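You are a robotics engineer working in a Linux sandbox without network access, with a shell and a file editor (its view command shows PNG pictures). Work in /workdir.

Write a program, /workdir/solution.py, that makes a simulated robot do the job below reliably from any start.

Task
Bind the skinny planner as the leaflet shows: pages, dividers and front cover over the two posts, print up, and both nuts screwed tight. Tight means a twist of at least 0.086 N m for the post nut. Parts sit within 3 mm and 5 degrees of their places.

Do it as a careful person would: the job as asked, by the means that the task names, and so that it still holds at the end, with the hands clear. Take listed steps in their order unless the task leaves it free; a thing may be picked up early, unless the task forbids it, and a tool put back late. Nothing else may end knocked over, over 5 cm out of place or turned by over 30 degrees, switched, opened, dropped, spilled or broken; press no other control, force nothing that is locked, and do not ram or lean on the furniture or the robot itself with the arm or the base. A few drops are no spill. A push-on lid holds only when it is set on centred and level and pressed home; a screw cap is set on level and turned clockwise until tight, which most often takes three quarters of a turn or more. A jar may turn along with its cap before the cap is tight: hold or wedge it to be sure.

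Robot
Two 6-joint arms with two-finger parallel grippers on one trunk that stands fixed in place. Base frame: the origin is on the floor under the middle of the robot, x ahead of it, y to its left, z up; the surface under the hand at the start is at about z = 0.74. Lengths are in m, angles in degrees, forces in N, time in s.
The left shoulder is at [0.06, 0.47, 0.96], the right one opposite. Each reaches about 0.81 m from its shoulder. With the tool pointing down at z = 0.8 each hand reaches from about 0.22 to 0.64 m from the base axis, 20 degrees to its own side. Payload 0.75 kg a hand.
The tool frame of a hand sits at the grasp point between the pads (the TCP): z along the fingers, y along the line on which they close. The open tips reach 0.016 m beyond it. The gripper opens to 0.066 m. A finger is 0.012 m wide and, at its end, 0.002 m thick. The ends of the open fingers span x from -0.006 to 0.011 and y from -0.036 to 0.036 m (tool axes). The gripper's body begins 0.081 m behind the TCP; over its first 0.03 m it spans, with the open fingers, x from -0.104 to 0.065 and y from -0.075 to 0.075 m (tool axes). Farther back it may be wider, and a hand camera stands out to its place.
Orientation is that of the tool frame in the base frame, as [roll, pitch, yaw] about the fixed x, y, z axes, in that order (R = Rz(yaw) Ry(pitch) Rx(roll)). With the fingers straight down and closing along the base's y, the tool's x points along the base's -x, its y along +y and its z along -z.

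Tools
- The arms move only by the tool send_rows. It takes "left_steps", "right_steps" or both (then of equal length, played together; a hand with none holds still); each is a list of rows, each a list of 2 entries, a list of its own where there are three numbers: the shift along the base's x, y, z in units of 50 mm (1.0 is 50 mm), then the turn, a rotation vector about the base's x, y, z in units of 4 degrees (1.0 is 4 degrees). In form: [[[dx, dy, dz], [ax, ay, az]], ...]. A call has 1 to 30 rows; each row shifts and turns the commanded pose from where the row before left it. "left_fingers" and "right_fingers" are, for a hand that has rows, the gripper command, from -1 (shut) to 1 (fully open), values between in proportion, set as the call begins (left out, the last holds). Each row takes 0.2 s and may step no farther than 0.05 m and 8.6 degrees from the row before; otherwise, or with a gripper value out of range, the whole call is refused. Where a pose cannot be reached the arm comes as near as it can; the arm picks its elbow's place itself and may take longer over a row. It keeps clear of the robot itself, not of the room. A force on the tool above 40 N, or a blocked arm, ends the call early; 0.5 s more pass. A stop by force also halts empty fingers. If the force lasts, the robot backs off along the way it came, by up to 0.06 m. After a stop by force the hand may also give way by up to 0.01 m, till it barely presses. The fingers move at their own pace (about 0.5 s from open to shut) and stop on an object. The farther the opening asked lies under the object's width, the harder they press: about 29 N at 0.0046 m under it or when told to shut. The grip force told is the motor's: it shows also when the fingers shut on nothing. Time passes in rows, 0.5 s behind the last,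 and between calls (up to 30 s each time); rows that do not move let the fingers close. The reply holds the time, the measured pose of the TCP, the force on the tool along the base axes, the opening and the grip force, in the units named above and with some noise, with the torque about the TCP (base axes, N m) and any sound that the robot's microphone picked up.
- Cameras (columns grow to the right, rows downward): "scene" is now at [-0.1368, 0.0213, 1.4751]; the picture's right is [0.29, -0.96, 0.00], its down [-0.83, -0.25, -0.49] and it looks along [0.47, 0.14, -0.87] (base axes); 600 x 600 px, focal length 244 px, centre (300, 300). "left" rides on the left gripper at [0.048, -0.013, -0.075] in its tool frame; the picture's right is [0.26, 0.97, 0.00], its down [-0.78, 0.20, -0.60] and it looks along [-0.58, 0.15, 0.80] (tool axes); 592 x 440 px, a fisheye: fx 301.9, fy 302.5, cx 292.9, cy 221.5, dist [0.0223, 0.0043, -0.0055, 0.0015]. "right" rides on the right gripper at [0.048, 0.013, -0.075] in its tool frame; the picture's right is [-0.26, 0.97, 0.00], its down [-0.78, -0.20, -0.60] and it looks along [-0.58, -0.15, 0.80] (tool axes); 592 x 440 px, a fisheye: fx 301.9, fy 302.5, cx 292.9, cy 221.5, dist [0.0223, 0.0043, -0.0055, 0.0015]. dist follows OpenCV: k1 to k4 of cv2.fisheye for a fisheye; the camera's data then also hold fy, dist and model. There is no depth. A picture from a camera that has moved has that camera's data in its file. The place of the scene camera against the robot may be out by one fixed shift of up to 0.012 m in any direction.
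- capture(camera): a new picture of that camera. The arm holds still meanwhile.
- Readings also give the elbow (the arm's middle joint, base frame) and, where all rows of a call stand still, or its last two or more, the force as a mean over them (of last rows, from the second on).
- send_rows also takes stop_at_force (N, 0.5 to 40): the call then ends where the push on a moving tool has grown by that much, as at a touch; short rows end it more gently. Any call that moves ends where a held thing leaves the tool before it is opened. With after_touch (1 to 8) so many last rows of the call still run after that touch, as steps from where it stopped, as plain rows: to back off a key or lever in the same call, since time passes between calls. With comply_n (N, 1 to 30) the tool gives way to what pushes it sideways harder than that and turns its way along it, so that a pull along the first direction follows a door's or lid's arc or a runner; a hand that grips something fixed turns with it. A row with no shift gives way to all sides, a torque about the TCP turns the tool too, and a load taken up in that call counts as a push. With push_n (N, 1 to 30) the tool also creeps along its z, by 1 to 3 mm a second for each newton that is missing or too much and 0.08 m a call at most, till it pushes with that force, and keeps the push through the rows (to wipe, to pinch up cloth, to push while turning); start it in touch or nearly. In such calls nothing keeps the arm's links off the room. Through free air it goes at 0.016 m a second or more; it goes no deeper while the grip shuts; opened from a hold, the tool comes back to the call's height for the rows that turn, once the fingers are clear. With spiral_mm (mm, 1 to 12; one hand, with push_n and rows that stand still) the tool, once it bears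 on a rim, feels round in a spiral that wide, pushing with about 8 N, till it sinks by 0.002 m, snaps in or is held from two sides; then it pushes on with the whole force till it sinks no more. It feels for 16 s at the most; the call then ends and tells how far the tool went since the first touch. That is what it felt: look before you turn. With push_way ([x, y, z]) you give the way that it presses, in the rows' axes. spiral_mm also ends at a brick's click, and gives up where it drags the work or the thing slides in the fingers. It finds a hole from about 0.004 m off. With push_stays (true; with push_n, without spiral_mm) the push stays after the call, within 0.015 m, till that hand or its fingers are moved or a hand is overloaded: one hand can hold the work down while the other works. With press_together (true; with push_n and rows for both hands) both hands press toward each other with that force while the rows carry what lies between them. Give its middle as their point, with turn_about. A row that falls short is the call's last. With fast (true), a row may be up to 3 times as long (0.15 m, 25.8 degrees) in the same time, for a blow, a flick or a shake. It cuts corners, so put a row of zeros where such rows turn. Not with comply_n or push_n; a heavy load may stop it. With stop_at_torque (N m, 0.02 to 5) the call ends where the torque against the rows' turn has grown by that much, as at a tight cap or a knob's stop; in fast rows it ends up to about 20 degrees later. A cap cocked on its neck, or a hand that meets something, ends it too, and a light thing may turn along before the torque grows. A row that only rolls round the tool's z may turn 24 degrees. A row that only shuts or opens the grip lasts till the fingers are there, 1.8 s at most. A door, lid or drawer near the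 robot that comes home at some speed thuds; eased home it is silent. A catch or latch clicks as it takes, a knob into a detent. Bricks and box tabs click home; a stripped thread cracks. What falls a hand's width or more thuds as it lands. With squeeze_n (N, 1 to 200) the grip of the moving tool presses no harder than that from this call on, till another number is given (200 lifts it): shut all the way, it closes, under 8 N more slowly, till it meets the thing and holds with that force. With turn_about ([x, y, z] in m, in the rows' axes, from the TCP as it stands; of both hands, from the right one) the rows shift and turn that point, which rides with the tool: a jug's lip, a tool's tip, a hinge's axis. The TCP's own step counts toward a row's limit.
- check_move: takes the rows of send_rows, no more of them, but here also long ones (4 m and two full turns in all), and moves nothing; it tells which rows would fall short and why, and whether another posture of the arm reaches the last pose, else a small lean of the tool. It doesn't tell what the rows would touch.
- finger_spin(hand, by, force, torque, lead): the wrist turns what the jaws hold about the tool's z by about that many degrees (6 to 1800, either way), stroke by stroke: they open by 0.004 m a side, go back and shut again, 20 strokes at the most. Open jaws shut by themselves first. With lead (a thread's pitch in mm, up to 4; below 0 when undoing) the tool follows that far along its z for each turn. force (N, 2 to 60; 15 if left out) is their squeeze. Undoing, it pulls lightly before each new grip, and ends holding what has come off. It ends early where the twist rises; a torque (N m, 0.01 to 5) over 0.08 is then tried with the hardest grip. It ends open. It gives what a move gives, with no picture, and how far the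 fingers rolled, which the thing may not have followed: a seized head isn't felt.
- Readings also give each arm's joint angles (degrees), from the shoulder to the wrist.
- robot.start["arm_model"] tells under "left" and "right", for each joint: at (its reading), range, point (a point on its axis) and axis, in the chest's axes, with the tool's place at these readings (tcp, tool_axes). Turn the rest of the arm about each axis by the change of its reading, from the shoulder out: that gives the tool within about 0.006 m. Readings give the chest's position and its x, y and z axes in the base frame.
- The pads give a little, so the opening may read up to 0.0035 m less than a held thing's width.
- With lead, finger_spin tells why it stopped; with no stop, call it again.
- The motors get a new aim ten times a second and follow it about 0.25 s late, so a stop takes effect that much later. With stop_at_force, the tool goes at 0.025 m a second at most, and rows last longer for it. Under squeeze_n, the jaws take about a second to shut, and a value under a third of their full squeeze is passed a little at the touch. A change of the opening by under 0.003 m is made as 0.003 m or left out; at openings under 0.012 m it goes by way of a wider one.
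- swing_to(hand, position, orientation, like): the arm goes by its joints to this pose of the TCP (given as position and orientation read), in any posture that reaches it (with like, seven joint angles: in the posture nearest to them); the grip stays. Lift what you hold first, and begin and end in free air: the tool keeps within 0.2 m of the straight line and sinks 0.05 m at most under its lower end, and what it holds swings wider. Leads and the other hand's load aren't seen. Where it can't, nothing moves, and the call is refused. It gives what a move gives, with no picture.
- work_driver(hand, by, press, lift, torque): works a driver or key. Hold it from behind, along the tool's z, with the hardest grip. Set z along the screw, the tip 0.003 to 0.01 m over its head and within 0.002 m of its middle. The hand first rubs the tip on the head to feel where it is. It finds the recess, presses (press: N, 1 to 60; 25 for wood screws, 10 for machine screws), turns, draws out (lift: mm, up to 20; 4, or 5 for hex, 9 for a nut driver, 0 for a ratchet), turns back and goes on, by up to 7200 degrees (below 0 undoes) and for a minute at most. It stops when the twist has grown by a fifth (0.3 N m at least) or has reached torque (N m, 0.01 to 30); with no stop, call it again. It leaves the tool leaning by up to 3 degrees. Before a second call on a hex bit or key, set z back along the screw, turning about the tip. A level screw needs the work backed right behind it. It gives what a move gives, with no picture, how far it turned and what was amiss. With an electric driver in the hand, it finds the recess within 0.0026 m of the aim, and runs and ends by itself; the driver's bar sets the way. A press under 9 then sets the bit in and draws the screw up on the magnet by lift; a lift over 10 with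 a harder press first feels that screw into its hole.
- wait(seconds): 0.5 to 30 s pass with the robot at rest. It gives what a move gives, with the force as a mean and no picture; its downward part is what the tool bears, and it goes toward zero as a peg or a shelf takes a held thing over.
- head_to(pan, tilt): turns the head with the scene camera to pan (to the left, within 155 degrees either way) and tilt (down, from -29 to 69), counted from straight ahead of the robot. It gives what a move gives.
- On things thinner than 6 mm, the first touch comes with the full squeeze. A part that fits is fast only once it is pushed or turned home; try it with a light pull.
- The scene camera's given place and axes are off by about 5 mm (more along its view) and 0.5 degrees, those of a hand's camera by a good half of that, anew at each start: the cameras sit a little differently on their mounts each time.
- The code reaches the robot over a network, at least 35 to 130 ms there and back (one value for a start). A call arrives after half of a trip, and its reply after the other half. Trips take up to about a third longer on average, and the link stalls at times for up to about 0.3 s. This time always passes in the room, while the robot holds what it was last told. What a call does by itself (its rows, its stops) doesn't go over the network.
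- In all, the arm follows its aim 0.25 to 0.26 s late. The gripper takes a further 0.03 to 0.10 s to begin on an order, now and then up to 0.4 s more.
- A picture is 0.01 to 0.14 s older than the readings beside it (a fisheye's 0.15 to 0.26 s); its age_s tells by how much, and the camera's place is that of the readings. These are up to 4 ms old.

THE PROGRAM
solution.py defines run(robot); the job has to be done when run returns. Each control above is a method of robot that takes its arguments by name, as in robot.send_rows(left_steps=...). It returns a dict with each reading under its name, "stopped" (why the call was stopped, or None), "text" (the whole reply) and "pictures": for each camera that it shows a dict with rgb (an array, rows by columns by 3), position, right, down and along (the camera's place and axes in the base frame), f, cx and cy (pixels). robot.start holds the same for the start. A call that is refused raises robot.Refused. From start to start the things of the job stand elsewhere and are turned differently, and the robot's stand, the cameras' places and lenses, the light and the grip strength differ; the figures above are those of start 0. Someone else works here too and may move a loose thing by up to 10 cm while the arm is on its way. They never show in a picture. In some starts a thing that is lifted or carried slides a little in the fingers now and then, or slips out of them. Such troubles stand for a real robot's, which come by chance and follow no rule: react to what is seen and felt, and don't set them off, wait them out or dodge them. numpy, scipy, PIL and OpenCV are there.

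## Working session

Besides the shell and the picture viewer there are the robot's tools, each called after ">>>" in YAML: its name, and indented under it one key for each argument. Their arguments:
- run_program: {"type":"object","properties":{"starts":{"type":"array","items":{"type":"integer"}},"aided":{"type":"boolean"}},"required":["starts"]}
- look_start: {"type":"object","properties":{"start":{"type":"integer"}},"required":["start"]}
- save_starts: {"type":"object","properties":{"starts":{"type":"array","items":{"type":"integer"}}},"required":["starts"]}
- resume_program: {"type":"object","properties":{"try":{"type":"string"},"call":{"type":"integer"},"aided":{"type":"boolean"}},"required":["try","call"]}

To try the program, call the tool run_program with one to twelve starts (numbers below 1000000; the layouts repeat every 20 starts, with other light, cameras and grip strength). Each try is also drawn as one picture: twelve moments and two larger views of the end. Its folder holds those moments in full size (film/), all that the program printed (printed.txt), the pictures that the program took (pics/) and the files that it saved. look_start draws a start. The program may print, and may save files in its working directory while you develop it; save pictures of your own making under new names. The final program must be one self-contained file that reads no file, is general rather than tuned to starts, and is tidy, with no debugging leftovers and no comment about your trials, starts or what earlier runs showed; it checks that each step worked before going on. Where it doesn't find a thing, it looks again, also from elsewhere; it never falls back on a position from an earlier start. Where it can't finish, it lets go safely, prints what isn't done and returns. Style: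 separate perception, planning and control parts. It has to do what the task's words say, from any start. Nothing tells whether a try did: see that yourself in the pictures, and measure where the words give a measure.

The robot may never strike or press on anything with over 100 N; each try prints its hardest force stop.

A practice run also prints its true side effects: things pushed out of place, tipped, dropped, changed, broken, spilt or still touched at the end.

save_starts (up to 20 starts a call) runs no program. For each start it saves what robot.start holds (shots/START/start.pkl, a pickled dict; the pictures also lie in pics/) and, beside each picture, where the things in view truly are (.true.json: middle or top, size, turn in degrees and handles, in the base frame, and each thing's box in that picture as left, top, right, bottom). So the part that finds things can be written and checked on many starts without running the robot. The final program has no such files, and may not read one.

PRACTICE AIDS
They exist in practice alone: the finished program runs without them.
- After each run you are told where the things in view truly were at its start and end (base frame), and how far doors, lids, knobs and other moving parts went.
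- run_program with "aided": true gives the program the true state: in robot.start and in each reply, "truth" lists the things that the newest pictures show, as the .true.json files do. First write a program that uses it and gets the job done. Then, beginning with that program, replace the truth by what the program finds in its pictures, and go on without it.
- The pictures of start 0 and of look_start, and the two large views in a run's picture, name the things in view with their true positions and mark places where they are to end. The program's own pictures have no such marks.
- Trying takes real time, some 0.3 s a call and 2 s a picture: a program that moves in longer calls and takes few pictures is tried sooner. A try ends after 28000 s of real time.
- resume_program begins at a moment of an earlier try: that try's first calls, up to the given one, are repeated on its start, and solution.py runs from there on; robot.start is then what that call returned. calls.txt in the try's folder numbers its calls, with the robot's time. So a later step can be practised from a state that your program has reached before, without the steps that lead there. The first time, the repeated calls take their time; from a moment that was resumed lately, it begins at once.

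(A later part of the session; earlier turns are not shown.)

```bash
cd /workdir && cat src/a_head.py src/c_fit.py src/d_find.py src/f_model.py
```

```text
"""Binds the skinny planner: six sheets over the two posts of the back cover, then two nuts.

Lengths are in metres and angles in radians unless a name or comment says otherwise.
A pose is a 4 x 4 matrix. A sheet's frame lies in the middle of its printed face, with x
towards its heading, y towards its holes and z out of the print.
"""
from dataclasses import dataclass, field
from functools import cached_property
from itertools import product

import cv2
import numpy as np
from scipy.optimize import linprog
from scipy.spatial.transform import Rotation

MM = 1e-3
DEG = np.pi / 180


# ======================================================================================
# Geometry
# ======================================================================================

def pose(rotation=np.eye(3), position=(0, 0, 0)):
    matrix = np.eye(4)
    matrix[:3, :3] = rotation
    matrix[:3, 3] = position
    return matrix


def turn(vector):
    return Rotation.from_rotvec(vector).as_matrix()


def shift(x=0.0, y=0.0, z=0.0):
    return pose(position=(x, y, z))


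def flat_pose(x, y, z, yaw):
    return pose(turn([0, 0, yaw]), (x, y, z))


def tipped(about_x=0.0, about_y=0.0):
    return pose(turn([about_x, about_y, 0]))


ENDS = (np.eye(4), flat_pose(0, 0, 0, np.pi))


def at_height(matrix, z):
    return shift(z=z - matrix[2, 3]) @ matrix


def inverse(matrix):
    return pose(matrix[:3, :3].T, -matrix[:3, :3].T @ matrix[:3, 3])


def carry(matrix, points):
    return np.asarray(points) @ matrix[:3, :3].T + matrix[:3, 3]


def nudge(vector):
    """The pose for a small shift and turn, given as six numbers."""
    return pose(turn(vector[3:6]), vector[:3])


def as_vector(matrix):
    return np.r_[matrix[:3, 3], Rotation.from_matrix(matrix[:3, :3]).as_rotvec()]


def difference(to, start):
    """Shift and turn from one pose to another, in the axes that both are given in."""
    return as_vector(pose(to[:3, :3] @ start[:3, :3].T, to[:3, 3] - start[:3, 3]))


def nearest_rotation(matrix):
    u, _, vt = np.linalg.svd(matrix)
    return u @ vt


def yaw_of(matrix):
    return np.arctan2(matrix[1, 0], matrix[0, 0])


def tilt_of(matrix):
    return np.arccos(np.clip(matrix[2, 2], -1, 1))


def levelled(matrix, z=None):
    return flat_pose(matrix[0, 3], matrix[1, 3], matrix[2, 3] if z is None else z, yaw_of(matrix))


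def is_near(one, other, distance, angle=np.pi):
    step = difference(one, other)
    return np.linalg.norm(step[:3]) < distance and np.linalg.norm(step[3:]) <= angle


def apart(one, other):
    """The distance between two poses as seen from above."""
    return np.linalg.norm((one - other)[:2, 3])


def wrapped(angle):
    return (angle + np.pi) % (2 * np.pi) - np.pi


def unit(vectors):
    return vectors / np.maximum(np.linalg.norm(vectors, axis=-1, keepdims=True), 1e-12)


def jacobian(function, at, steps):
    value = function(at)
    columns = [(function(at + step) - value) / size for step, size in zip(np.diag(steps), steps)]
    return value, np.array(columns).T


# ======================================================================================
# Perception
# ======================================================================================

class Picture:
    """An image with its lens and the camera's pose."""

    def __init__(self, data, gains=1.0):
        self.image = cv2.GaussianBlur(np.float32(np.asarray(data["rgb"]) * gains), (0, 0), 0.5)
        self.focal = np.array([data["f"], data.get("fy", data["f"])])
        self.centre = np.array([data["cx"], data["cy"]])
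        self.fisheye = np.array(data["dist"]) if data.get("model") == "fisheye" else None
        axes = np.array([data["right"], data["down"], data["along"]]).T
        self.pose = pose(nearest_rotation(axes), data["position"])
        self.free = np.ones(self.image.shape[:2], np.uint8)

    def project(self, points):
        """The pixels of points that are given in the camera's own frame."""
        if self.fisheye is None:
            return points[..., :2] / np.maximum(points[..., 2:], 1e-6) * self.focal + self.centre
        radius = np.maximum(np.hypot(points[..., 0], points[..., 1]), 1e-12)
        angle = np.arctan2(radius, points[..., 2])
        bent = angle * np.polyval(np.r_[self.fisheye[::-1], 1], angle ** 2)
        return points[..., :2] * (bent / radius)[..., None] * self.focal + self.centre

    def sample(self, pixels, method=cv2.INTER_CUBIC):
        pixels = np.clip(pixels, -50, 2000).astype(np.float32)
        return cv2.remap(self.image, pixels[..., 0], pixels[..., 1], method)

    def shows(self, pixels):
        """Which of these pixels lie in the picture and aren't hidden by the hand."""
        column, row = np.moveaxis(np.round(np.clip(pixels, -50, 2000)).astype(int), -1, 0)
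        rows, columns = self.free.shape
        inside = (column > 2) & (row > 2) & (column < columns - 3) & (row < rows - 3)
        return inside & (self.free[row.clip(0, rows - 1), column.clip(0, columns - 1)] > 0)

    def pixels_of(self, points):
        return self.project(carry(inverse(self.pose), points))

    def hide(self, polygon):
        polygons = [np.round(polygon).astype(np.int32)]
        cv2.fillPoly(self.free, polygons, 0)
        cv2.polylines(self.free, polygons, True, 0, 7)


@dataclass
class Fit:
    """Where a set of edges lies, and which share of them the picture bears out."""
    place: np.ndarray
    in_camera: np.ndarray
    support: float
    information: np.ndarray


def edge_points(edges, in_camera):
    """The edges' points as the camera sees them: a wall that faces it ends at its foot."""
    points = edges[:, POINT].copy()
    eye = inverse(in_camera)[:3, 3]
    points[:, 2] -= edges[:, WALL] * (((eye - points) * edges[:, OUTWARD]).sum(1) > 0)
    return points


def seek_edges(picture, points, edges, in_camera, reach):
    """Looks across each edge, within `reach` pixels, for the nearest clear step in colour."""
    def direction(vectors):
        return unit(picture.project(carry(in_camera, points + 0.1 * MM * vectors)) - pixels)

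    pixels = picture.project(carry(in_camera, points))
    along = direction(edges[:, ALONG])
    across = along[:, ::-1] * [1, -1]
    across *= np.sign((direction(edges[:, OUTWARD]) * across).sum(1))[:, None]
    offsets = np.arange(-reach - 1.5, reach + 1.51, 0.25)
    line = pixels[:, None] + across[:, None] * offsets[None, :, None]
    profile = sum(picture.sample(line + side * along[:, None]) for side in (-0.8, 0, 0.8)) / 3
    fall = profile[:, :-8] - profile[:, 8:]
    offsets = offsets[4:-4]
    polarity = np.sign(fall.sum(2))
    strength = np.linalg.norm(fall, axis=2) * (polarity * edges[:, POLARITY, None] >= 0)
    rows = np.arange(len(edges))
    best = (strength * np.exp(-0.5 * (offsets / (0.8 * reach)) ** 2)).argmax(1)
    for _ in range(4):
        best = best.clip(2, len(offsets) - 3)
        best += np.stack([strength[rows, best + k] for k in (-1, 0, 1)]).argmax(0) - 1
    best = best.clip(2, len(offsets) - 3)
    before, peak, after = (strength[rows, best + k] for k in (-2, 0, 2))
    fraction = np.clip(0.5 * (before - after) / np.minimum(before - 2 * peak + after, -1e-6), -1, 1)
    found = pixels + across * (offsets[best] + 0.5 * fraction)[:, None]
    visible = picture.shows(pixels)
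    clear = visible & (peak > 10) & (peak >= before) & (peak >= after)
    return found, across, polarity[rows, best], clear, visible


def fit_edges(picture, edges, place, spread, reaches):
    """Moves `place` (by about `spread` at most) till the edges lie on those in the picture.

    A seventh unknown is how far bright areas bloom into dark ones.
    """
    guess = inverse(picture.pose) @ place
    prior = np.diag(np.r_[spread, 0.3] ** -2.0)
    state = np.zeros(7)
    for reach in reaches:
        in_camera = guess @ nudge(state)
        points = edge_points(edges, in_camera)
        found, across, polarity, clear, visible = seek_edges(picture, points, edges, in_camera, reach)
        if clear.sum() < 8:
            return Fit(place, guess, 0.0, np.zeros((6, 6)))

        def misses(x):
            pixels = picture.project(carry(guess @ nudge(x), points[clear]))
            return ((pixels - found[clear]) * across[clear]).sum(1) + x[6] * polarity[clear]

        miss, slope = jacobian(misses, state, [1e-5] * 3 + [1e-4] * 3 + [1e-3])
        step = np.zeros(7)
        for scale in reach / np.array([1, 2, 3, 5, 6]):
            weight = 0.25 / scale ** 2 / (1 + ((miss + slope @ step) / scale) ** 2) ** 2
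            normal = (slope.T * weight) @ slope
            step = -np.linalg.solve(normal + prior, (slope.T * weight) @ miss + prior @ state)
        state = state + step
    support = (np.abs(miss + slope @ step) < 0.7).sum() / max(visible.sum(), len(edges) / 2)
    return Fit(place @ nudge(state), guess @ nudge(state), support, normal[:6, :6])


def best_fit(picture, edges, places, spread, reaches):
    fits = [fit_edges(picture, edges, place, spread, reaches) for place in places]
    return max(fits, key=lambda fit: fit.support)


def hide_fingers(picture, mount, opening):
    """Marks the two wedges of a hand camera's picture that its fingers fill."""
    for side in (1, -1):
        wedge = picture.project(carry(inverse(mount), finger_corners(opening, side) * MM))
        wedge[0] += 900 * unit(wedge[0] - wedge[1])
        wedge[-1] += 900 * unit(wedge[-1] - wedge[-2])
        picture.hide(wedge)


def hide_part(picture, part, place):
    """Marks what a part in the hand covers."""
    corners = part.underside(place)
    corners = np.vstack([corners, corners + part.thickness * place[:3, 2]])
    shares = np.linspace(0, 1, 8)[:, None, None]
    points = (corners + shares * (np.roll(corners, 1, 0) - corners)).reshape(-1, 3)
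    picture.hide(cv2.convexHull(picture.pixels_of(points).astype(np.float32))[:, 0])


def fit_mount(picture, tool, opening):
    """The camera's pose in the tool frame, from where the fingers' ends appear; or None."""
    offsets = [np.zeros(3), *(2.2 * MM * np.vstack([np.eye(3), -np.eye(3)]))]
    fit = best_fit(picture, finger_edges(opening), [tool @ shift(*offset) for offset in offsets],
                   [2 * MM] * 3 + [1e-4] * 3, (9, 6, 4, 2))
    return inverse(fit.in_camera) if fit.support > 0.8 else None


def contrast_features(image):
    """Brightness and two hues as logarithms, so that exposure and colour cast only add to them."""
    red, green, blue = np.moveaxis(np.log(np.maximum(np.asarray(image, np.float32), 0) + 25), -1, 0)
    return np.stack([(red + green + blue) / 3, 2 * (red - green), 2 * (blue - green)], -1)


def top_view(picture, z, area, pitch):
    """The picture laid on a level plane; rows run along the base's x, columns along its y."""
    x0, x1, y0, y1 = area
    x, y = np.meshgrid(np.arange(x0, x1, pitch), np.arange(y0, y1, pitch), indexing="ij")
    pixels = picture.pixels_of(np.stack([x, y, np.full_like(x, z)], -1))
    return picture.sample(pixels, cv2.INTER_LINEAR), picture.shows(pixels)


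def drawn(part, yaw, pitch, ground, margin=10 * MM):
    """The part on a plain ground as a top view would show it, and the area that counts."""
    fine = 3
    reach = max(np.linalg.norm(patch, axis=1).max() for patch, _ in part.patches) * MM + margin
    half = int(reach / pitch) + 1
    size = (2 * half + 1) * fine
    image = np.full((size, size, 3), ground, np.float32)
    area = np.zeros((size, size), np.float32)
    for patch, colour in part.patches:
        corners = np.array(patch) * MM @ turn([0, 0, yaw])[:2, :2].T / pitch * fine + (size - 1) / 2
        polygon = [np.round(corners[:, ::-1]).astype(np.int32)]
        cv2.fillPoly(image, polygon, colour)
        cv2.fillPoly(area, polygon, 1)
        cv2.polylines(area, polygon, True, 1, int(2 * margin / pitch * fine))
    image, area = (cv2.resize(a, None, fx=1 / fine, fy=1 / fine, interpolation=cv2.INTER_AREA)
                   for a in (image, area))
    return contrast_features(cv2.GaussianBlur(image, (0, 0), 0.8)), area


def peaks(scores, area, pitch, spacing, count):
    """The highest points of a top view's scores, as (row, column, x, y), best first."""
    scores = scores.astype(np.float32)
    for _ in range(count):
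        row, column = np.unravel_index(scores.argmax(), scores.shape)
        yield row, column, area[0] + row * pitch, area[2] + column * pitch
        cv2.circle(scores, (int(column), int(row)), int(spacing / pitch), -9, -1)


def under(values, kernel):
    return cv2.filter2D(values, -1, kernel, borderType=cv2.BORDER_CONSTANT)


def search(picture, part, z, area, pitch, yaws, count):
    """The likeliest level poses of a part at about height z, best first."""
    image, shown = top_view(picture, z, area, pitch)
    shown = shown.astype(np.float32)
    view = contrast_features(cv2.GaussianBlur(image, (0, 0), 0.6)) * shown[..., None]
    energy = (view ** 2).sum(2)
    best, best_yaw = np.full(shown.shape, -1.0), np.zeros(shown.shape)
    for yaw in yaws:
        drawings = [drawn(part, yaw, pitch, ground) for ground in (TRAY_COLOUR, TABLE_COLOUR)]
        weight = drawings[0][1]
        seen = under(shown, weight) + 1e-3
        means = np.stack([under(view[..., k], weight) / seen for k in range(3)], -1)
        spread = np.maximum(under(energy, weight) - seen * (means ** 2).sum(2), 0)
        for drawing, _ in drawings:
            drawing = drawing - np.average(drawing.reshape(-1, 3), 0, weight.ravel())
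            kernel = drawing * weight[..., None]
            overlap = sum(under(view[..., k], kernel[..., k]) - means[..., k] * under(shown, kernel[..., k])
                          for k in range(3))
            own = (kernel * drawing).sum()
            likeness = overlap / np.sqrt(own * (spread + 0.1 * own))
            best_yaw[likeness > best] = yaw
            best = np.maximum(best, likeness)
    return [flat_pose(x, y, z, best_yaw[row, column])
            for row, column, x, y in peaks(best, area, pitch, part.width / 2, count)]
# ======================================================================================
# Planning: the arm's geometry
# ======================================================================================

class Chain:
    """An arm's six joints as the robot reads them, in the base frame."""

    def __init__(self, model, chest):
        self.real = real = [k for k, (low, high) in enumerate(model["range"]) if high > low]
        self.rest = np.radians(model["at"])[real]
        self.limits = np.radians(model["range"])[real]
        self.axes = unit(np.array(model["axis"])[real]) @ chest[:3, :3].T
        self.points = carry(chest, np.array(model["point"])[real])
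        self.tool = chest @ pose(nearest_rotation(np.array(model["tool_axes"]).T), model["tcp"])
        shoulder, elbow, wrist = self.points[[1, 2, 4]]
        self.shoulder = shift(*shoulder)
        self.span = np.linalg.norm(elbow - shoulder) + np.linalg.norm(wrist - elbow)
        self.wrist = carry(inverse(self.tool), wrist)

    def forward(self, angles):
        """The tool's pose, and how it shifts and turns with each joint."""
        link, axes, points = np.eye(4), [], []
        for axis, point, rotation in zip(self.axes, self.points, turn(self.axes * (angles - self.rest)[:, None])):
            axes.append(link[:3, :3] @ axis)
            points.append(carry(link, point))
            link = link @ pose(rotation, point - rotation @ point)
        tool = link @ self.tool
        return tool, np.hstack([np.cross(axes, tool[:3, 3] - points), axes]).T


def solve_angles(forward, goal, near):
    """Joint angles close to `near` that bring the tool to the goal, and whether they do."""
    angles = np.array(near, float)
    for _ in range(30):
        tool, slope = forward(angles)
        miss = difference(goal, tool)
        if np.abs(miss).max() < 1e-6:
            break
        step = np.linalg.solve(slope.T @ slope + 1e-6 * np.eye(6), slope.T @ miss)
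        angles += step * min(1, 0.3 / np.abs(step).max())
    return angles, np.abs(miss).max() < 1e-4


@dataclass
class Landmark:
    """A level thing that stood still while it was seen, once or more, as (angles, fit)."""
    place: np.ndarray
    height: float
    sightings: list = field(default_factory=list)


class ArmModel:
    """Where a hand and its camera truly are, learnt from the landmarks that the camera sees.

    The unknowns are each joint's offset, how far it sags under its lever, and the camera's mount.
    """
    SPREAD = np.r_[np.array([0.3, 1.5, 1.5, 3, 3, 5]) * DEG, [1.5 * DEG] * 6, [1 * MM] * 3, [0.25 * DEG] * 3]
    POSTURE = np.array([32, 92, 0, 55]) * DEG
    SIGHTING_SPREAD = np.array([0.2 * MM, 0.2 * MM, 0.3 * MM, 0.3 * DEG, 0.2 * DEG, 0.1 * DEG])
    HEIGHT_SPREAD = 0.5 * MM

    def __init__(self, chain, mount):
        self.chain = chain
        self.mount = mount
        self.errors = np.zeros(len(self.SPREAD))
        self.landmarks = []

    def levers(self, angles):
        return self.chain.forward(angles)[1][2]

    def forward(self, angles):
        return self.chain.forward(angles + self.errors[:6] + self.errors[6:12] * self.levers(angles))

    def tool(self, angles):
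        return self.forward(angles)[0]

    def camera_in_tool(self):
        return self.mount @ nudge(self.errors[12:])

    def camera(self, angles):
        return self.tool(angles) @ self.camera_in_tool()

    def reach(self, goal):
        """The elbow-up joint angles for a true pose of the tool, or None."""
        chain = self.chain
        if np.linalg.norm(carry(goal, chain.wrist) - chain.shoulder[:3, 3]) > chain.span:
            return None
        bearings = [np.arctan2(*(place - chain.shoulder)[1::-1, 3]) for place in (goal, chain.tool)]
        seed = np.r_[chain.rest[0] + chain.axes[0, 2] * wrapped(bearings[0] - bearings[1]), self.POSTURE, 0]
        tool, slope = self.forward(seed)
        seed[5] = slope[5, 5] * wrapped(yaw_of(goal) - yaw_of(tool))
        angles, reached = solve_angles(self.forward, goal, seed)
        angles = wrapped(angles)
        return angles if reached and self.leeway(angles) > 0 else None

    def leeway(self, angles):
        """How far the tightest joint is from its stop, a straight elbow or a straight wrist."""
        low, high = self.chain.limits.T
        return min((angles - low).min(), (high - angles).min(), (angles[2] - 16 * DEG) / 2, angles[4] - 4 * DEG)

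    def learn(self, landmark, angles, fit):
        """Adds a sighting, then adjusts the arm's errors and the landmarks' places together."""
        if not landmark.sightings:
            self.landmarks.append(landmark)
        landmark.sightings.append((angles, fit))
        for _ in range(3):
            self.adjust()

    def forget(self, landmark):
        self.landmarks = [other for other in self.landmarks if other is not landmark]
        self.errors[:] = 0
        for _ in range(5):
            self.adjust()

    def worst_miss(self, landmark):
        misses = [self.sighting_miss(landmark.place, *sighting)[0] for sighting in landmark.sightings]
        return np.linalg.norm(np.array(misses)[:, :3], axis=1).max()

    def adjust(self):
        count = len(self.errors)
        size = count + 4 * len(self.landmarks)
        normal, pull = np.zeros((size, size)), np.zeros(size)
        normal[:count, :count] = np.diag(self.SPREAD ** -2.0)
        pull[:count] = -self.errors / self.SPREAD ** 2
        for first, landmark in zip(range(count, size, 4), self.landmarks):
            normal[first + 2, first + 2] += self.HEIGHT_SPREAD ** -2
            pull[first + 2] += (landmark.height - landmark.place[2, 3]) / self.HEIGHT_SPREAD ** 2
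            unknowns = np.r_[:count, first:first + 4]
            for angles, fit in landmark.sightings:
                miss, slope = self.sighting_miss(landmark.place, angles, fit)
                weight = np.linalg.inv(np.linalg.inv(fit.information + np.eye(6))
                                       + np.diag(self.SIGHTING_SPREAD ** 2))
                weight /= 1 + (miss @ weight @ miss) / 30 * (len(self.landmarks) > 1)
                normal[np.ix_(unknowns, unknowns)] += slope.T @ weight @ slope
                pull[unknowns] -= slope.T @ weight @ miss
        step = np.linalg.solve(normal, pull)
        self.errors += step[:count]
        for change, landmark in zip(step[count:].reshape(-1, 4), self.landmarks):
            landmark.place = flat_pose(*(np.r_[landmark.place[:3, 3], yaw_of(landmark.place)] + change))

    def sighting_miss(self, place, angles, fit):
        """How far a landmark lies from where it was seen, and how that changes with each unknown."""
        tool, joints = self.forward(angles)
        camera = tool @ self.camera_in_tool()
        back = place[:3, :3].T

        def felt_at_landmark(motions, centre):
            shifts = motions[:3] + np.cross(motions[3:].T, place[:3, 3] - centre).T
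            return np.vstack([back @ shifts, back @ motions[3:]])

        joints = felt_at_landmark(joints, tool[:3, 3])
        mount = felt_at_landmark(np.kron(np.eye(2), camera[:3, :3]), camera[:3, 3])
        own = felt_at_landmark(np.eye(6)[:, [0, 1, 2, 5]], place[:3, 3])
        slope = np.hstack([-joints, -joints * self.levers(angles), -mount, own])
        return as_vector(inverse(camera @ fit.in_camera) @ place), slope


def straight_path(model, start, end, pace):
    """Joint angles that take the tool along a straight line, by at most `pace` or 7 degrees a step."""
    ends = [model.tool(angles)[:3, 3] for angles in (start, end)]
    count = int(max(np.linalg.norm(ends[1] - ends[0]) / pace, np.abs(end - start).max() / (7 * DEG))) + 1
    while True:
        path = []
        for share in np.arange(1, count + 1) / count:
            between = start + share * (end - start)
            goal = pose(model.tool(between)[:3, :3], ends[0] + share * (ends[1] - ends[0]))
            angles, reached = solve_angles(model.forward, goal, between)
            path.append(angles if reached and model.leeway(angles) > 0 else between)
        tools = [model.tool(angles) for angles in [start, *path]]
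        if count > 90 or all(np.linalg.norm(difference(b, a)[3:]) < 6.5 * DEG for a, b in zip(tools, tools[1:])):
            return path
        count += 1 + count // 5
```

```bash
cd /workdir && cat dev/trace.py dev/build.py dev/cases.py dev/replay.py
```

```text
import pickle as _pickle, time as _time, traceback as _tb
cv2.setNumThreads(1)
np.set_printoptions(precision=1,suppress=True,linewidth=220)
class _Abort(BaseException): pass
_CAP_T,_CAP_S=1500,7
_S={'setbacks':0,'t':0.,'pic':0,'depth':0,'call':0,'truth':[]}
_out=None
def _log(*a):
    _out.write('%6.1f c%-4d p%-3d '%(_S['t'],_S['call'],_S['pic'])+'  '*_S['depth']+' '.join(str(x) for x in a)+'\n'); _out.flush()
def _sh(x):
    if isinstance(x,np.ndarray) and x.shape==(4,4):
        if x[2,2]<0: return 'T'+_sh(x@DOWN)
        return '<%.1f %.1f %.1f|%.1f %.1f %.1f>'%(*(x[:3,3]*1e3),*Rotation.from_matrix(x[:3,:3]).as_euler('xyz',degrees=True))
    if isinstance(x,Part): return x.name
    if isinstance(x,Arm): return x.hand
    if isinstance(x,Fit): return 'fit %.2f %s'%(x.support,_sh(x.place))
    if isinstance(x,Leg): return 'leg %.1f %s hold%s %s->%s %s'%(x.cost,x.arm.hand,_sh(x.hold),_sh(x.start),_sh(x.end),'last' if x.is_last else 'relay')
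    if isinstance(x,Slide): return 'slide %.1f %s %s'%(x.cost,_sh(x.grip),_sh(x.way))
    if isinstance(x,(list,tuple)) and len(x)>6: return '[%d]'%len(x)
    if isinstance(x,(list,tuple)): return '['+', '.join(_sh(y) for y in x)+']'
    if isinstance(x,(float,np.floating)): return '%.4g'%x
    if isinstance(x,(Picture,Binder,np.ndarray,Landmark)) or callable(x): return '.'
    return str(x)
def _wrap(owner,name,enter=False,extra=None,quiet=False):
    f=owner[name] if isinstance(owner,dict) else getattr(owner,name)
    def g(*a,**k):
        args=' '.join(s for s in map(_sh,a) if s!='.')
        if enter: _log('>',name,args)
        _S['depth']+=enter; t=_time.process_time()
        try: r=f(*a,**k)
        except Exception as e: _S['depth']-=enter; _log('!',name,type(e).__name__,e); raise
        _S['depth']-=enter; t=_time.process_time()-t
        if quiet and not r: return r
        if not enter or r is not None or extra: _log('=',name,'' if enter else args,'->',_sh(r),extra(*a) if extra else '','(%.0fs cpu)'%t if t>2 and not enter else '')
        return r
    if isinstance(owner,dict): owner[name]=g
    else: setattr(owner,name,g)
def _st(b,*a):
    A=b.arm; r=A.reply
    return 'tool%s w%.1f F%s'%(_sh(A.tool),A.opening*1e3,r[A.hand+'_wrist_force'])+(' grip'+_sh(b.load.grip) if b.load else '')
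for _n in ('sight_sheet','sight_held','sight_posts','sight_nuts','spot_sheets','spot_nuts','spot_tray','sight_level_sheet','sight_nut_on_post'): _wrap(globals(),_n)
for _n in ('bind_sheet','fit_nut','survey','find','thread_sheet','set_nut','nut_on','screw_down','put_down','wedge_planner','slide_planner','slide_home','overview'): _wrap(Binder,_n,True)
_wrap(Binder,'calibrate',True,lambda b,p:'err %s mount %s miss %.2f'%(b.arm.model.errors[:12]/DEG,b.arm.model.errors[12:15]*1e3,b.arm.model.worst_miss(b.arm.model.landmarks[-1])*1e3))
for _n in ('pick','look_with_load','lower_and_let_go'): _wrap(Binder,_n,False,_st)
for _n in ('choose_leg','choose_slide','sight_tray'): _wrap(Binder,_n)
_wrap(Binder,'note_if_bound',quiet=True)
_wb=Binder.wind_back
def _wind_back(b,*a):
    _wb(b,*a)
    if _S['truth']: _S['all']=True; b.robot.capture(camera=b.arm.hand); _S['all']=False
Binder.wind_back=_wind_back
_wrap(Binder,'take_hold_of_nut',False,_st); _wrap(Binder,'turn_nut',False,lambda b,*a:'Tz %.2f'%b.arm.reply[b.arm.hand+'_wrist_torque'][2])
_wrap(Arm,'set_on',False,lambda A,goal,p:'err %s'%(difference(A.tool,goal)*[1e3,1e3,1e3,57,57,57]))
_print=print
def print(*a):
    if a and str(a[0]).startswith('Setback'): _S['setbacks']+=1
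    _log('PRINT',*a); _print(*a)
def _truth(T):
    out=[]
    for t in T:
        n=t['name']
        if not any(w in n for w in ('cover','block','divider','nut','tray','leaflet')): continue
        same=[u for u in _S['truth'] if u['name']==n]
        u=min(same,key=lambda u:np.linalg.norm(np.subtract(u['centre'],t['centre']))) if same else None
        d=np.linalg.norm(np.subtract(u['centre'],t['centre'])) if u else 9
        if u is None or (n=='post nut' and len(same)<2 and d>.1): _S['truth'].append(dict(t)); new=True
        else:
            new=d>.0025 or abs((u['yaw']-t['yaw']+180)%360-180)>2 or abs(u['tilt']-t['tilt'])>2 or (_S.get('all') and (n=='back cover' or (n=='post nut' and t['centre'][2]>.765)))
            if new: u.update(t)
        if new: out.append('%s(%d,%d,%d|%d,t%d)'%(''.join(w[:4] for w in n.split()[:2]),*np.round(np.array(t['centre'])*1e3),t['yaw']+90,t['tilt']))
    if out: _log('TRUE',' '.join(out))
class Recorder:
    def __init__(s,robot):
        s._r=robot; s.start=robot.start; s.Refused=robot.Refused; s._f=open('log.pkl','wb'); s._put('start',{},robot.start)
    def _put(s,name,k,r):
        if isinstance(r,dict) and name!='start' and r.get('pictures'):
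            r=dict(r,pictures={c:{k_:v for k_,v in p.items() if k_!='rgb'} for c,p in r['pictures'].items()})
        _pickle.dump((name,k,r),s._f); s._f.flush()
    def __getattr__(s,name):
        def call(**k):
            _S['call']+=1
            if _S['t']>_CAP_T or _S['setbacks']>_CAP_S: raise _Abort('cap')
            try: r=getattr(s._r,name)(**k)
            except s.Refused as e: s._put(name,k,'Refused '+str(e)); _log('REFUSED',name,e); raise
            s._put(name,k,r); _S['t']=r.get('time',_S['t']); _S['pic']+=name=='capture'
            if name=='capture': _truth(r.get('truth',[]))
            odd=[l for l in r['text'].split('\n') if not l.startswith(('left','right','chest','head','time','truth','taken','every row'))]
            if odd and 'torque grew' not in odd[0]: _log('NOTE',name,' / '.join(odd)[:260])
            return r
        return call
_run=run
def run(robot):
    global _out
    _out=open('trace.txt','w')
    try: _run(Recorder(robot))
    except _Abort: _log('ABORTED by dev cap'); print('ABORTED by dev cap')
    except Exception: _log(_tb.format_exc()); raise
    _log('end cpu %.0f'%_time.process_time())
import sys,glob
s='\n\n'.join(open(f).read().strip('\n')+'\n' for f in sorted(glob.glob('/workdir/src/*.py')))
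for f in sys.argv[1:]: s+='\n\n'+open(f).read()
open('/workdir/solution.py','w').write(s); compile(s,'solution.py','exec'); print(len(s.splitlines()),'lines')
exec(open('/workdir/dev/load.py').read())
cv2.setNumThreads(1)
PARTS={p.name:p for p in [BACK_COVER,*LEAFLET_ORDER,NUT]}
def all_cases(kind=None,pat='*'):
    out=[]
    for f in sorted(glob.glob('/workdir/dev/cases/%s.pkl'%pat)):
        out+=[c for c in pickle.load(open(f,'rb'))['cases'] if kind is None or c['kind']==kind]
    return out
def picture_of(c):
    d=json.load(open(c['file'].replace('.png','.json'))); d['rgb']=cv2.imread(c['file'])[:,:,::-1].copy()
    p=Picture(d,c['gains']); p.pose=c['pose'].copy(); p.free=np.unpackbits(c['free'])[:p.free.size].reshape(p.free.shape); return p
def true_pose(c,name,z=0):
    t=[t for t in c['truth'] if t['name']==NAMES[name]]
    if not t: return None
    T=flat_pose(*t[0]['centre'][:2],z,(t[0]['yaw']+90)*DEG)
    return T@shift(-5.5*MM) if 'divider' in name else T
"""replay.py RUN : replays a traced run offline and stores the arguments of its perception calls in RUN/cases.pkl"""
import sys,os,pickle,tempfile,copy
sys.path.insert(0,'/workdir/dev')
import numpy as np,cv2,mont
run=sys.argv[1]; D='/workdir/runs/'+run
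L=[]
with open(D+'/log.pkl','rb') as f:
    while True:
        try: L.append(pickle.load(f))
        except EOFError: break
P=mont.pics(run)
class End(BaseException): pass
class Fake:
    class Refused(Exception): pass
    def __init__(s): s.start=L[0][2]; s.i=0; s.p=0; s.truth=[]
    def __getattr__(s,name):
        def call(**k):
            s.i+=1
            if s.i>=len(L): raise End
            n,k0,r=L[s.i]
            if n!=name: print('DIVERGED',s.i,n,name); raise End
            if isinstance(r,str): raise s.Refused(r[8:])
            if n=='capture':
                s.p+=1; r=copy.deepcopy(r); r['pictures'][k['camera']]['rgb']=cv2.imread(P[s.p])[:,:,::-1].copy(); s.truth=r.get('truth',[])
            return r
        return call
os.chdir(tempfile.mkdtemp())
G={'__name__':'sol'}; import types; m=types.ModuleType('sol'); sys.modules['sol']=m; G=m.__dict__
exec(compile(open(D+'/solution.py').read(),'sol','exec'),G)
G['_print']=lambda *a:None
R=Fake(); cases=[]; B=[]
init=G['Picture'].__init__
def pinit(s,data,gains=1.0): init(s,data,gains); s.gains=gains; s.p=R.p; s.truth=R.truth
G['Picture'].__init__=pinit
def state(b):
    n=b.bench
    return dict(planner=None if n.planner is None else n.planner.copy(),bound=[p.name for p in n.bound],trays=list(n.trays),places={p.name:list(v) for p,v in n.places.items()},
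      hand=b.arm.hand if b.arm else None,opening=b.arm.opening if b.arm else None,tool=b.arm.tool if b.arm else None,load=b.load.part.name if b.load else None)
def hook(name):
    f=getattr(G['Binder'],name)
    def g(b,picture,*a):
        c=dict(kind=name,run=run,p=picture.p,file=P[picture.p],gains=picture.gains,pose=picture.pose.copy(),free=np.packbits(picture.free),truth=picture.truth,before=state(b),args=[x.name if hasattr(x,'name') else x for x in a])
        r=f(b,picture,*a); c.update(result=r,after=state(b),pose_after=picture.pose.copy()); cases.append(c); return r
    setattr(G['Binder'],name,g)
for n in ('sight_planner','measure','post_frame','note_if_bound'):
    if hasattr(G['Binder'],n): hook(n)
binit=G['Binder'].__init__
def bi(b,r): binit(b,r); B.append(b)
G['Binder'].__init__=bi
try: G['run'](R)
except End: pass
b=B[0]
models={a.hand:dict(errors=a.model.errors,mount=a.model.mount) for a in b.arms}
pickle.dump(dict(cases=cases,models=models),open('/workdir/dev/cases/%s.pkl'%run,'wb')); print(run,R.i,len(L),len(cases))
```

```bash
cd /workdir && ls dev runs; cat dev/t_pl3.py dev/t_meas.py; ls dev/t_nut*; cat dev/load.py
```

```text
dev:
an1.py
an10.py
an11.py
an12.py
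an13.py
an14.py
an2.py
an3.py
an4.py
an5.py
an6.py
an7.py
an8.py
an9.py
base0.py
build.py
cases
cases.py
finger.py
geom.py
kin0.py
lab.py
lay.py
load.py
meas.py
mont.py
nutcases.pkl
nutrows.pkl
nuts.py
rec.py
replay.py
sheets.py
t_col.py
t_drop.py
t_far.py
t_holes.py
t_m2.py
t_meas.py
t_nut.py
t_nut2.py
t_nut3.py
t_pl1.py
t_pl2.py
t_pl3.py
t_plan.py
t_scene.py
t_tray.py
t_tz.py
t_wedge.py
trace.py
tv.sh
vis0.py
vis1.py
x1.py
x2.py
x3.py
x4.py
x5.py
x6.py
x7.py
x8.py
x9.py

runs:
002_start8
003_start0
004_start4
005_start4
006_start9
007_start9
008_start8
009_start8
010_start8
011_start8
012_start8
013_start8
014_start28
014_start8
015_start28
015_start48
015_start68
015_start8
016_start0
017_start100
017_start103
017_start110
017_start117
018_start200
018_start202
018_start203
018_start205
018_start207
018_start209
018_start210
018_start214
018_start217
018_start219
exec(open('/workdir/dev/cases.py').read())
import time
C=[c for c in all_cases('sight_planner') if c['before']['load'] not in (None,'nut')]
from collections import defaultdict
OFF={}
for run in {c['run'] for c in C}:
    e=[np.r_[(c['after']['planner']-T)[:2,3],wrapped(yaw_of(c['after']['planner'])-yaw_of(T))] for c in all_cases('sight_planner',run) for T in [true_pose(c,c['before']['bound'][-1])] if T is not None and c['result']]
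    OFF[run]=np.median(e,0)
def want(c):
    T=true_pose(c,c['before']['bound'][-1]); o=OFF[c['run']]; z=TABLE_Z+sum(PARTS[n].thickness for n in c['before']['bound'])
    return None if T is None else flat_pose(T[0,3]+o[0],T[1,3]+o[1],z,yaw_of(T)+o[2])
SP=[3*MM,3*MM,0.5*MM,0.3*DEG,0.3*DEG,3*DEG]
def stack_edges(pic,bound,place,mode):
    top=bound[-1]; E=[top.edges]; eye=carry(inverse(place),pic.pose[:3,3])
    if 'f' in mode and len(bound)>1:
        foot=rim_edges(0,-1); foot=foot[((eye-foot[:,POINT])*foot[:,OUTWARD]).sum(1)>0]
        foot[:,2]=TABLE_Z-place[2,3]; E.append(foot)
    return np.vstack(E)
if __name__=='__main__':
  for c in C:
    W=want(c)
    if W is None: continue
    pic=picture_of(c); bound=[PARTS[n] for n in c['before']['bound']]
    o='%s p%-3d %-6s'%(c['run'][-3:],c['p'],bound[-1].name[:6])
    for mode in ('','f'):
        fits=[fit_edges(pic,stack_edges(pic,bound,W,mode),shift(x*MM,y*MM)@W,SP,(4,3,2,2)) for x in (-4,-2,0,2,4) for y in (-4,-2,0,2,4)]
        best=max(fits,key=lambda f:f.support)
        other=max([f.support for f in fits if apart(f.place,best.place)>1.5*MM]+[0])
        pf=sight_posts(pic,levelled(best.place,best.place[2,3]+POST_TOP_Z-W[2,3]),POSTS)
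        o+=' | %.2f (%.2f) d%.1f z%4.1f post %.2f d%.1f'%(best.support,other,apart(best.place,W)*1e3,(best.place-W)[2,3]*1e3,pf.support,apart(pf.place,best.place)*1e3)
    print(o)
exec(open('/workdir/dev/cases.py').read())
from collections import defaultdict
G=defaultdict(list)
for c in all_cases('measure'):
    n=c['args'][0]
    if n=='nut' or c['result'] is None: 
        if n!='nut' and true_pose(c,n) is not None: print('miss',c['run'],c['p'],n,show(c['args'][1]),show(true_pose(c,n)))
        continue
    T=true_pose(c,n)
    if T is None: print('ghost',c['run'],c['p'],n); continue
    A=c['result']; G[c['run'],c['before']['hand']].append((c,np.r_[(A-T)[:2,3]*1e3,wrapped(yaw_of(A)-yaw_of(T))/DEG],T))
for k,g in G.items():
    X=np.array([np.r_[1,x[2][:2,3]] for x in g]); E=np.array([x[1] for x in g]); med=np.median(E,0)
    for c,e,T in g:
        near=[x[1] for x in g if apart(x[2],T)<.15]; d=e-np.median(near,0)
        if np.hypot(*d[:2])>2.5 or abs(d[2])>2: print(k,'p%d'%c['p'],c['args'][0],d,len(near))
dev/t_nut.py
dev/t_nut2.py
dev/t_nut3.py
import json,glob,pickle,sys,os
for _f in sorted(glob.glob('/workdir/src/*.py')): exec(compile(open(_f).read(),_f,'exec'))
from scipy.optimize import least_squares
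np.set_printoptions(precision=2,suppress=True,linewidth=200)
def load(p):
    d=json.load(open(p.replace('.png','.json'))); d['rgb']=cv2.imread(p)[:,:,::-1].copy(); return Picture(d)
def toolT(r,h): return pose(Rotation.from_euler('xyz',r[h+'_orientation'],degrees=True).as_matrix(),r[h+'_position'])
def show(T): return '%s %s'%(np.round(T[:3,3]*1e3,1),np.round(Rotation.from_matrix(T[:3,:3]).as_euler('xyz',degrees=True),2))
def overlay(pic,T,M,im=None,k=2,col=(255,0,0)):
    if im is None: im=cv2.resize(pic.image.clip(0,255).astype(np.uint8),None,fx=k,fy=k,interpolation=cv2.INTER_CUBIC)
    for u in pic.project(carry(T,edge_points(M,T))): cv2.circle(im,tuple(np.round((u+.5)*k-.5).astype(int)),0,col,2)
    return im
def tile(ims,cols,out='/workdir/m.png'):
    h=max(i.shape[0] for i in ims); w=max(i.shape[1] for i in ims)
    W=np.zeros((h*((len(ims)+cols-1)//cols),w*cols,3),np.uint8)
    for k,i in enumerate(ims): W[(k//cols)*h:(k//cols)*h+i.shape[0],(k%cols)*w:(k%cols)*w+i.shape[1]]=i.clip(0,255)
    cv2.imwrite(out,W[:,:,::-1])
def rect(pic,T,xr,yr,res,z=0):
    X,Y=np.meshgrid(np.arange(xr[0],xr[1],res),np.arange(yr[1],yr[0],-res))
    return pic.sample(pic.project(carry(T,np.stack([X,Y,np.full_like(X,z)],-1)))).clip(0,255).astype(np.uint8)
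def readlog(run):
    out=[]
    with open(f'/workdir/runs/{run}/log.pkl','rb') as f:
        while True:
            try: out.append(pickle.load(f))
            except EOFError: return out
NAMES={'back cover':'back cover','note pages':'note page block','teal divider':'teal tab divider','week pages':'week page block','orange divider':'orange tab divider','month pages':'month page block','front cover':'striped front cover'}
def truth(s,cam='scene'): return json.load(open(f'/workdir/shots/{s}/pics/000_{cam}.true.json'))['things']
def start(s): return pickle.load(open(f'/workdir/shots/{s}/start.pkl','rb'))
def true_place(T,part):
    t=[t for t in T if t['name']==NAMES[part.name]]
    return flat_pose(*t[0]['centre'][:2],t[0]['foot_top_z'][0]+part.thickness,(t[0]['yaw']+90)*DEG) if t else None
def all_truth(s):
    T=[]
    for c in ('scene','left','right'):
        for t in truth(s,c):
            if not any(u['name']==t['name'] and np.hypot(*np.subtract(u['centre'],t['centre'])[:2])<.02 for u in T): T.append(t)
    return T
def told_mount(cam):
    s=1 if cam=='left' else -1
    return pose(nearest_rotation(np.array([[.26*s,.97,0],[-.78,.2*s,-.6],[-.58,.15*s,.8]]).T),[.048,-.013*s,-.075])
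def captures(run):
    """(p index, camera, file, truth, opening, call)"""
    sys.path.insert(0,'/workdir/dev'); import mont
    L=readlog(run); P=mont.pics(run); p=0; w={'left':.066,'right':.066}; out=[]
    for i,(n,k,r) in enumerate(L):
        if isinstance(r,dict):
            for h in w: w[h]=r.get(h+'_grip_width',w[h])
        if n=='capture':
            p+=1; out.append((p,k['camera'],P[p],r.get('truth',[]),w.get(k['camera']),i))
    return out
def load_hand(f,cam,w):
    pic=load(f)
    if cam!='scene': hide_fingers(pic,told_mount(cam),w)
    g=load(os.path.dirname(f)+f'/000_{cam}.png'); pic.image*=white_balance(g).astype(np.float32)
    return pic
```

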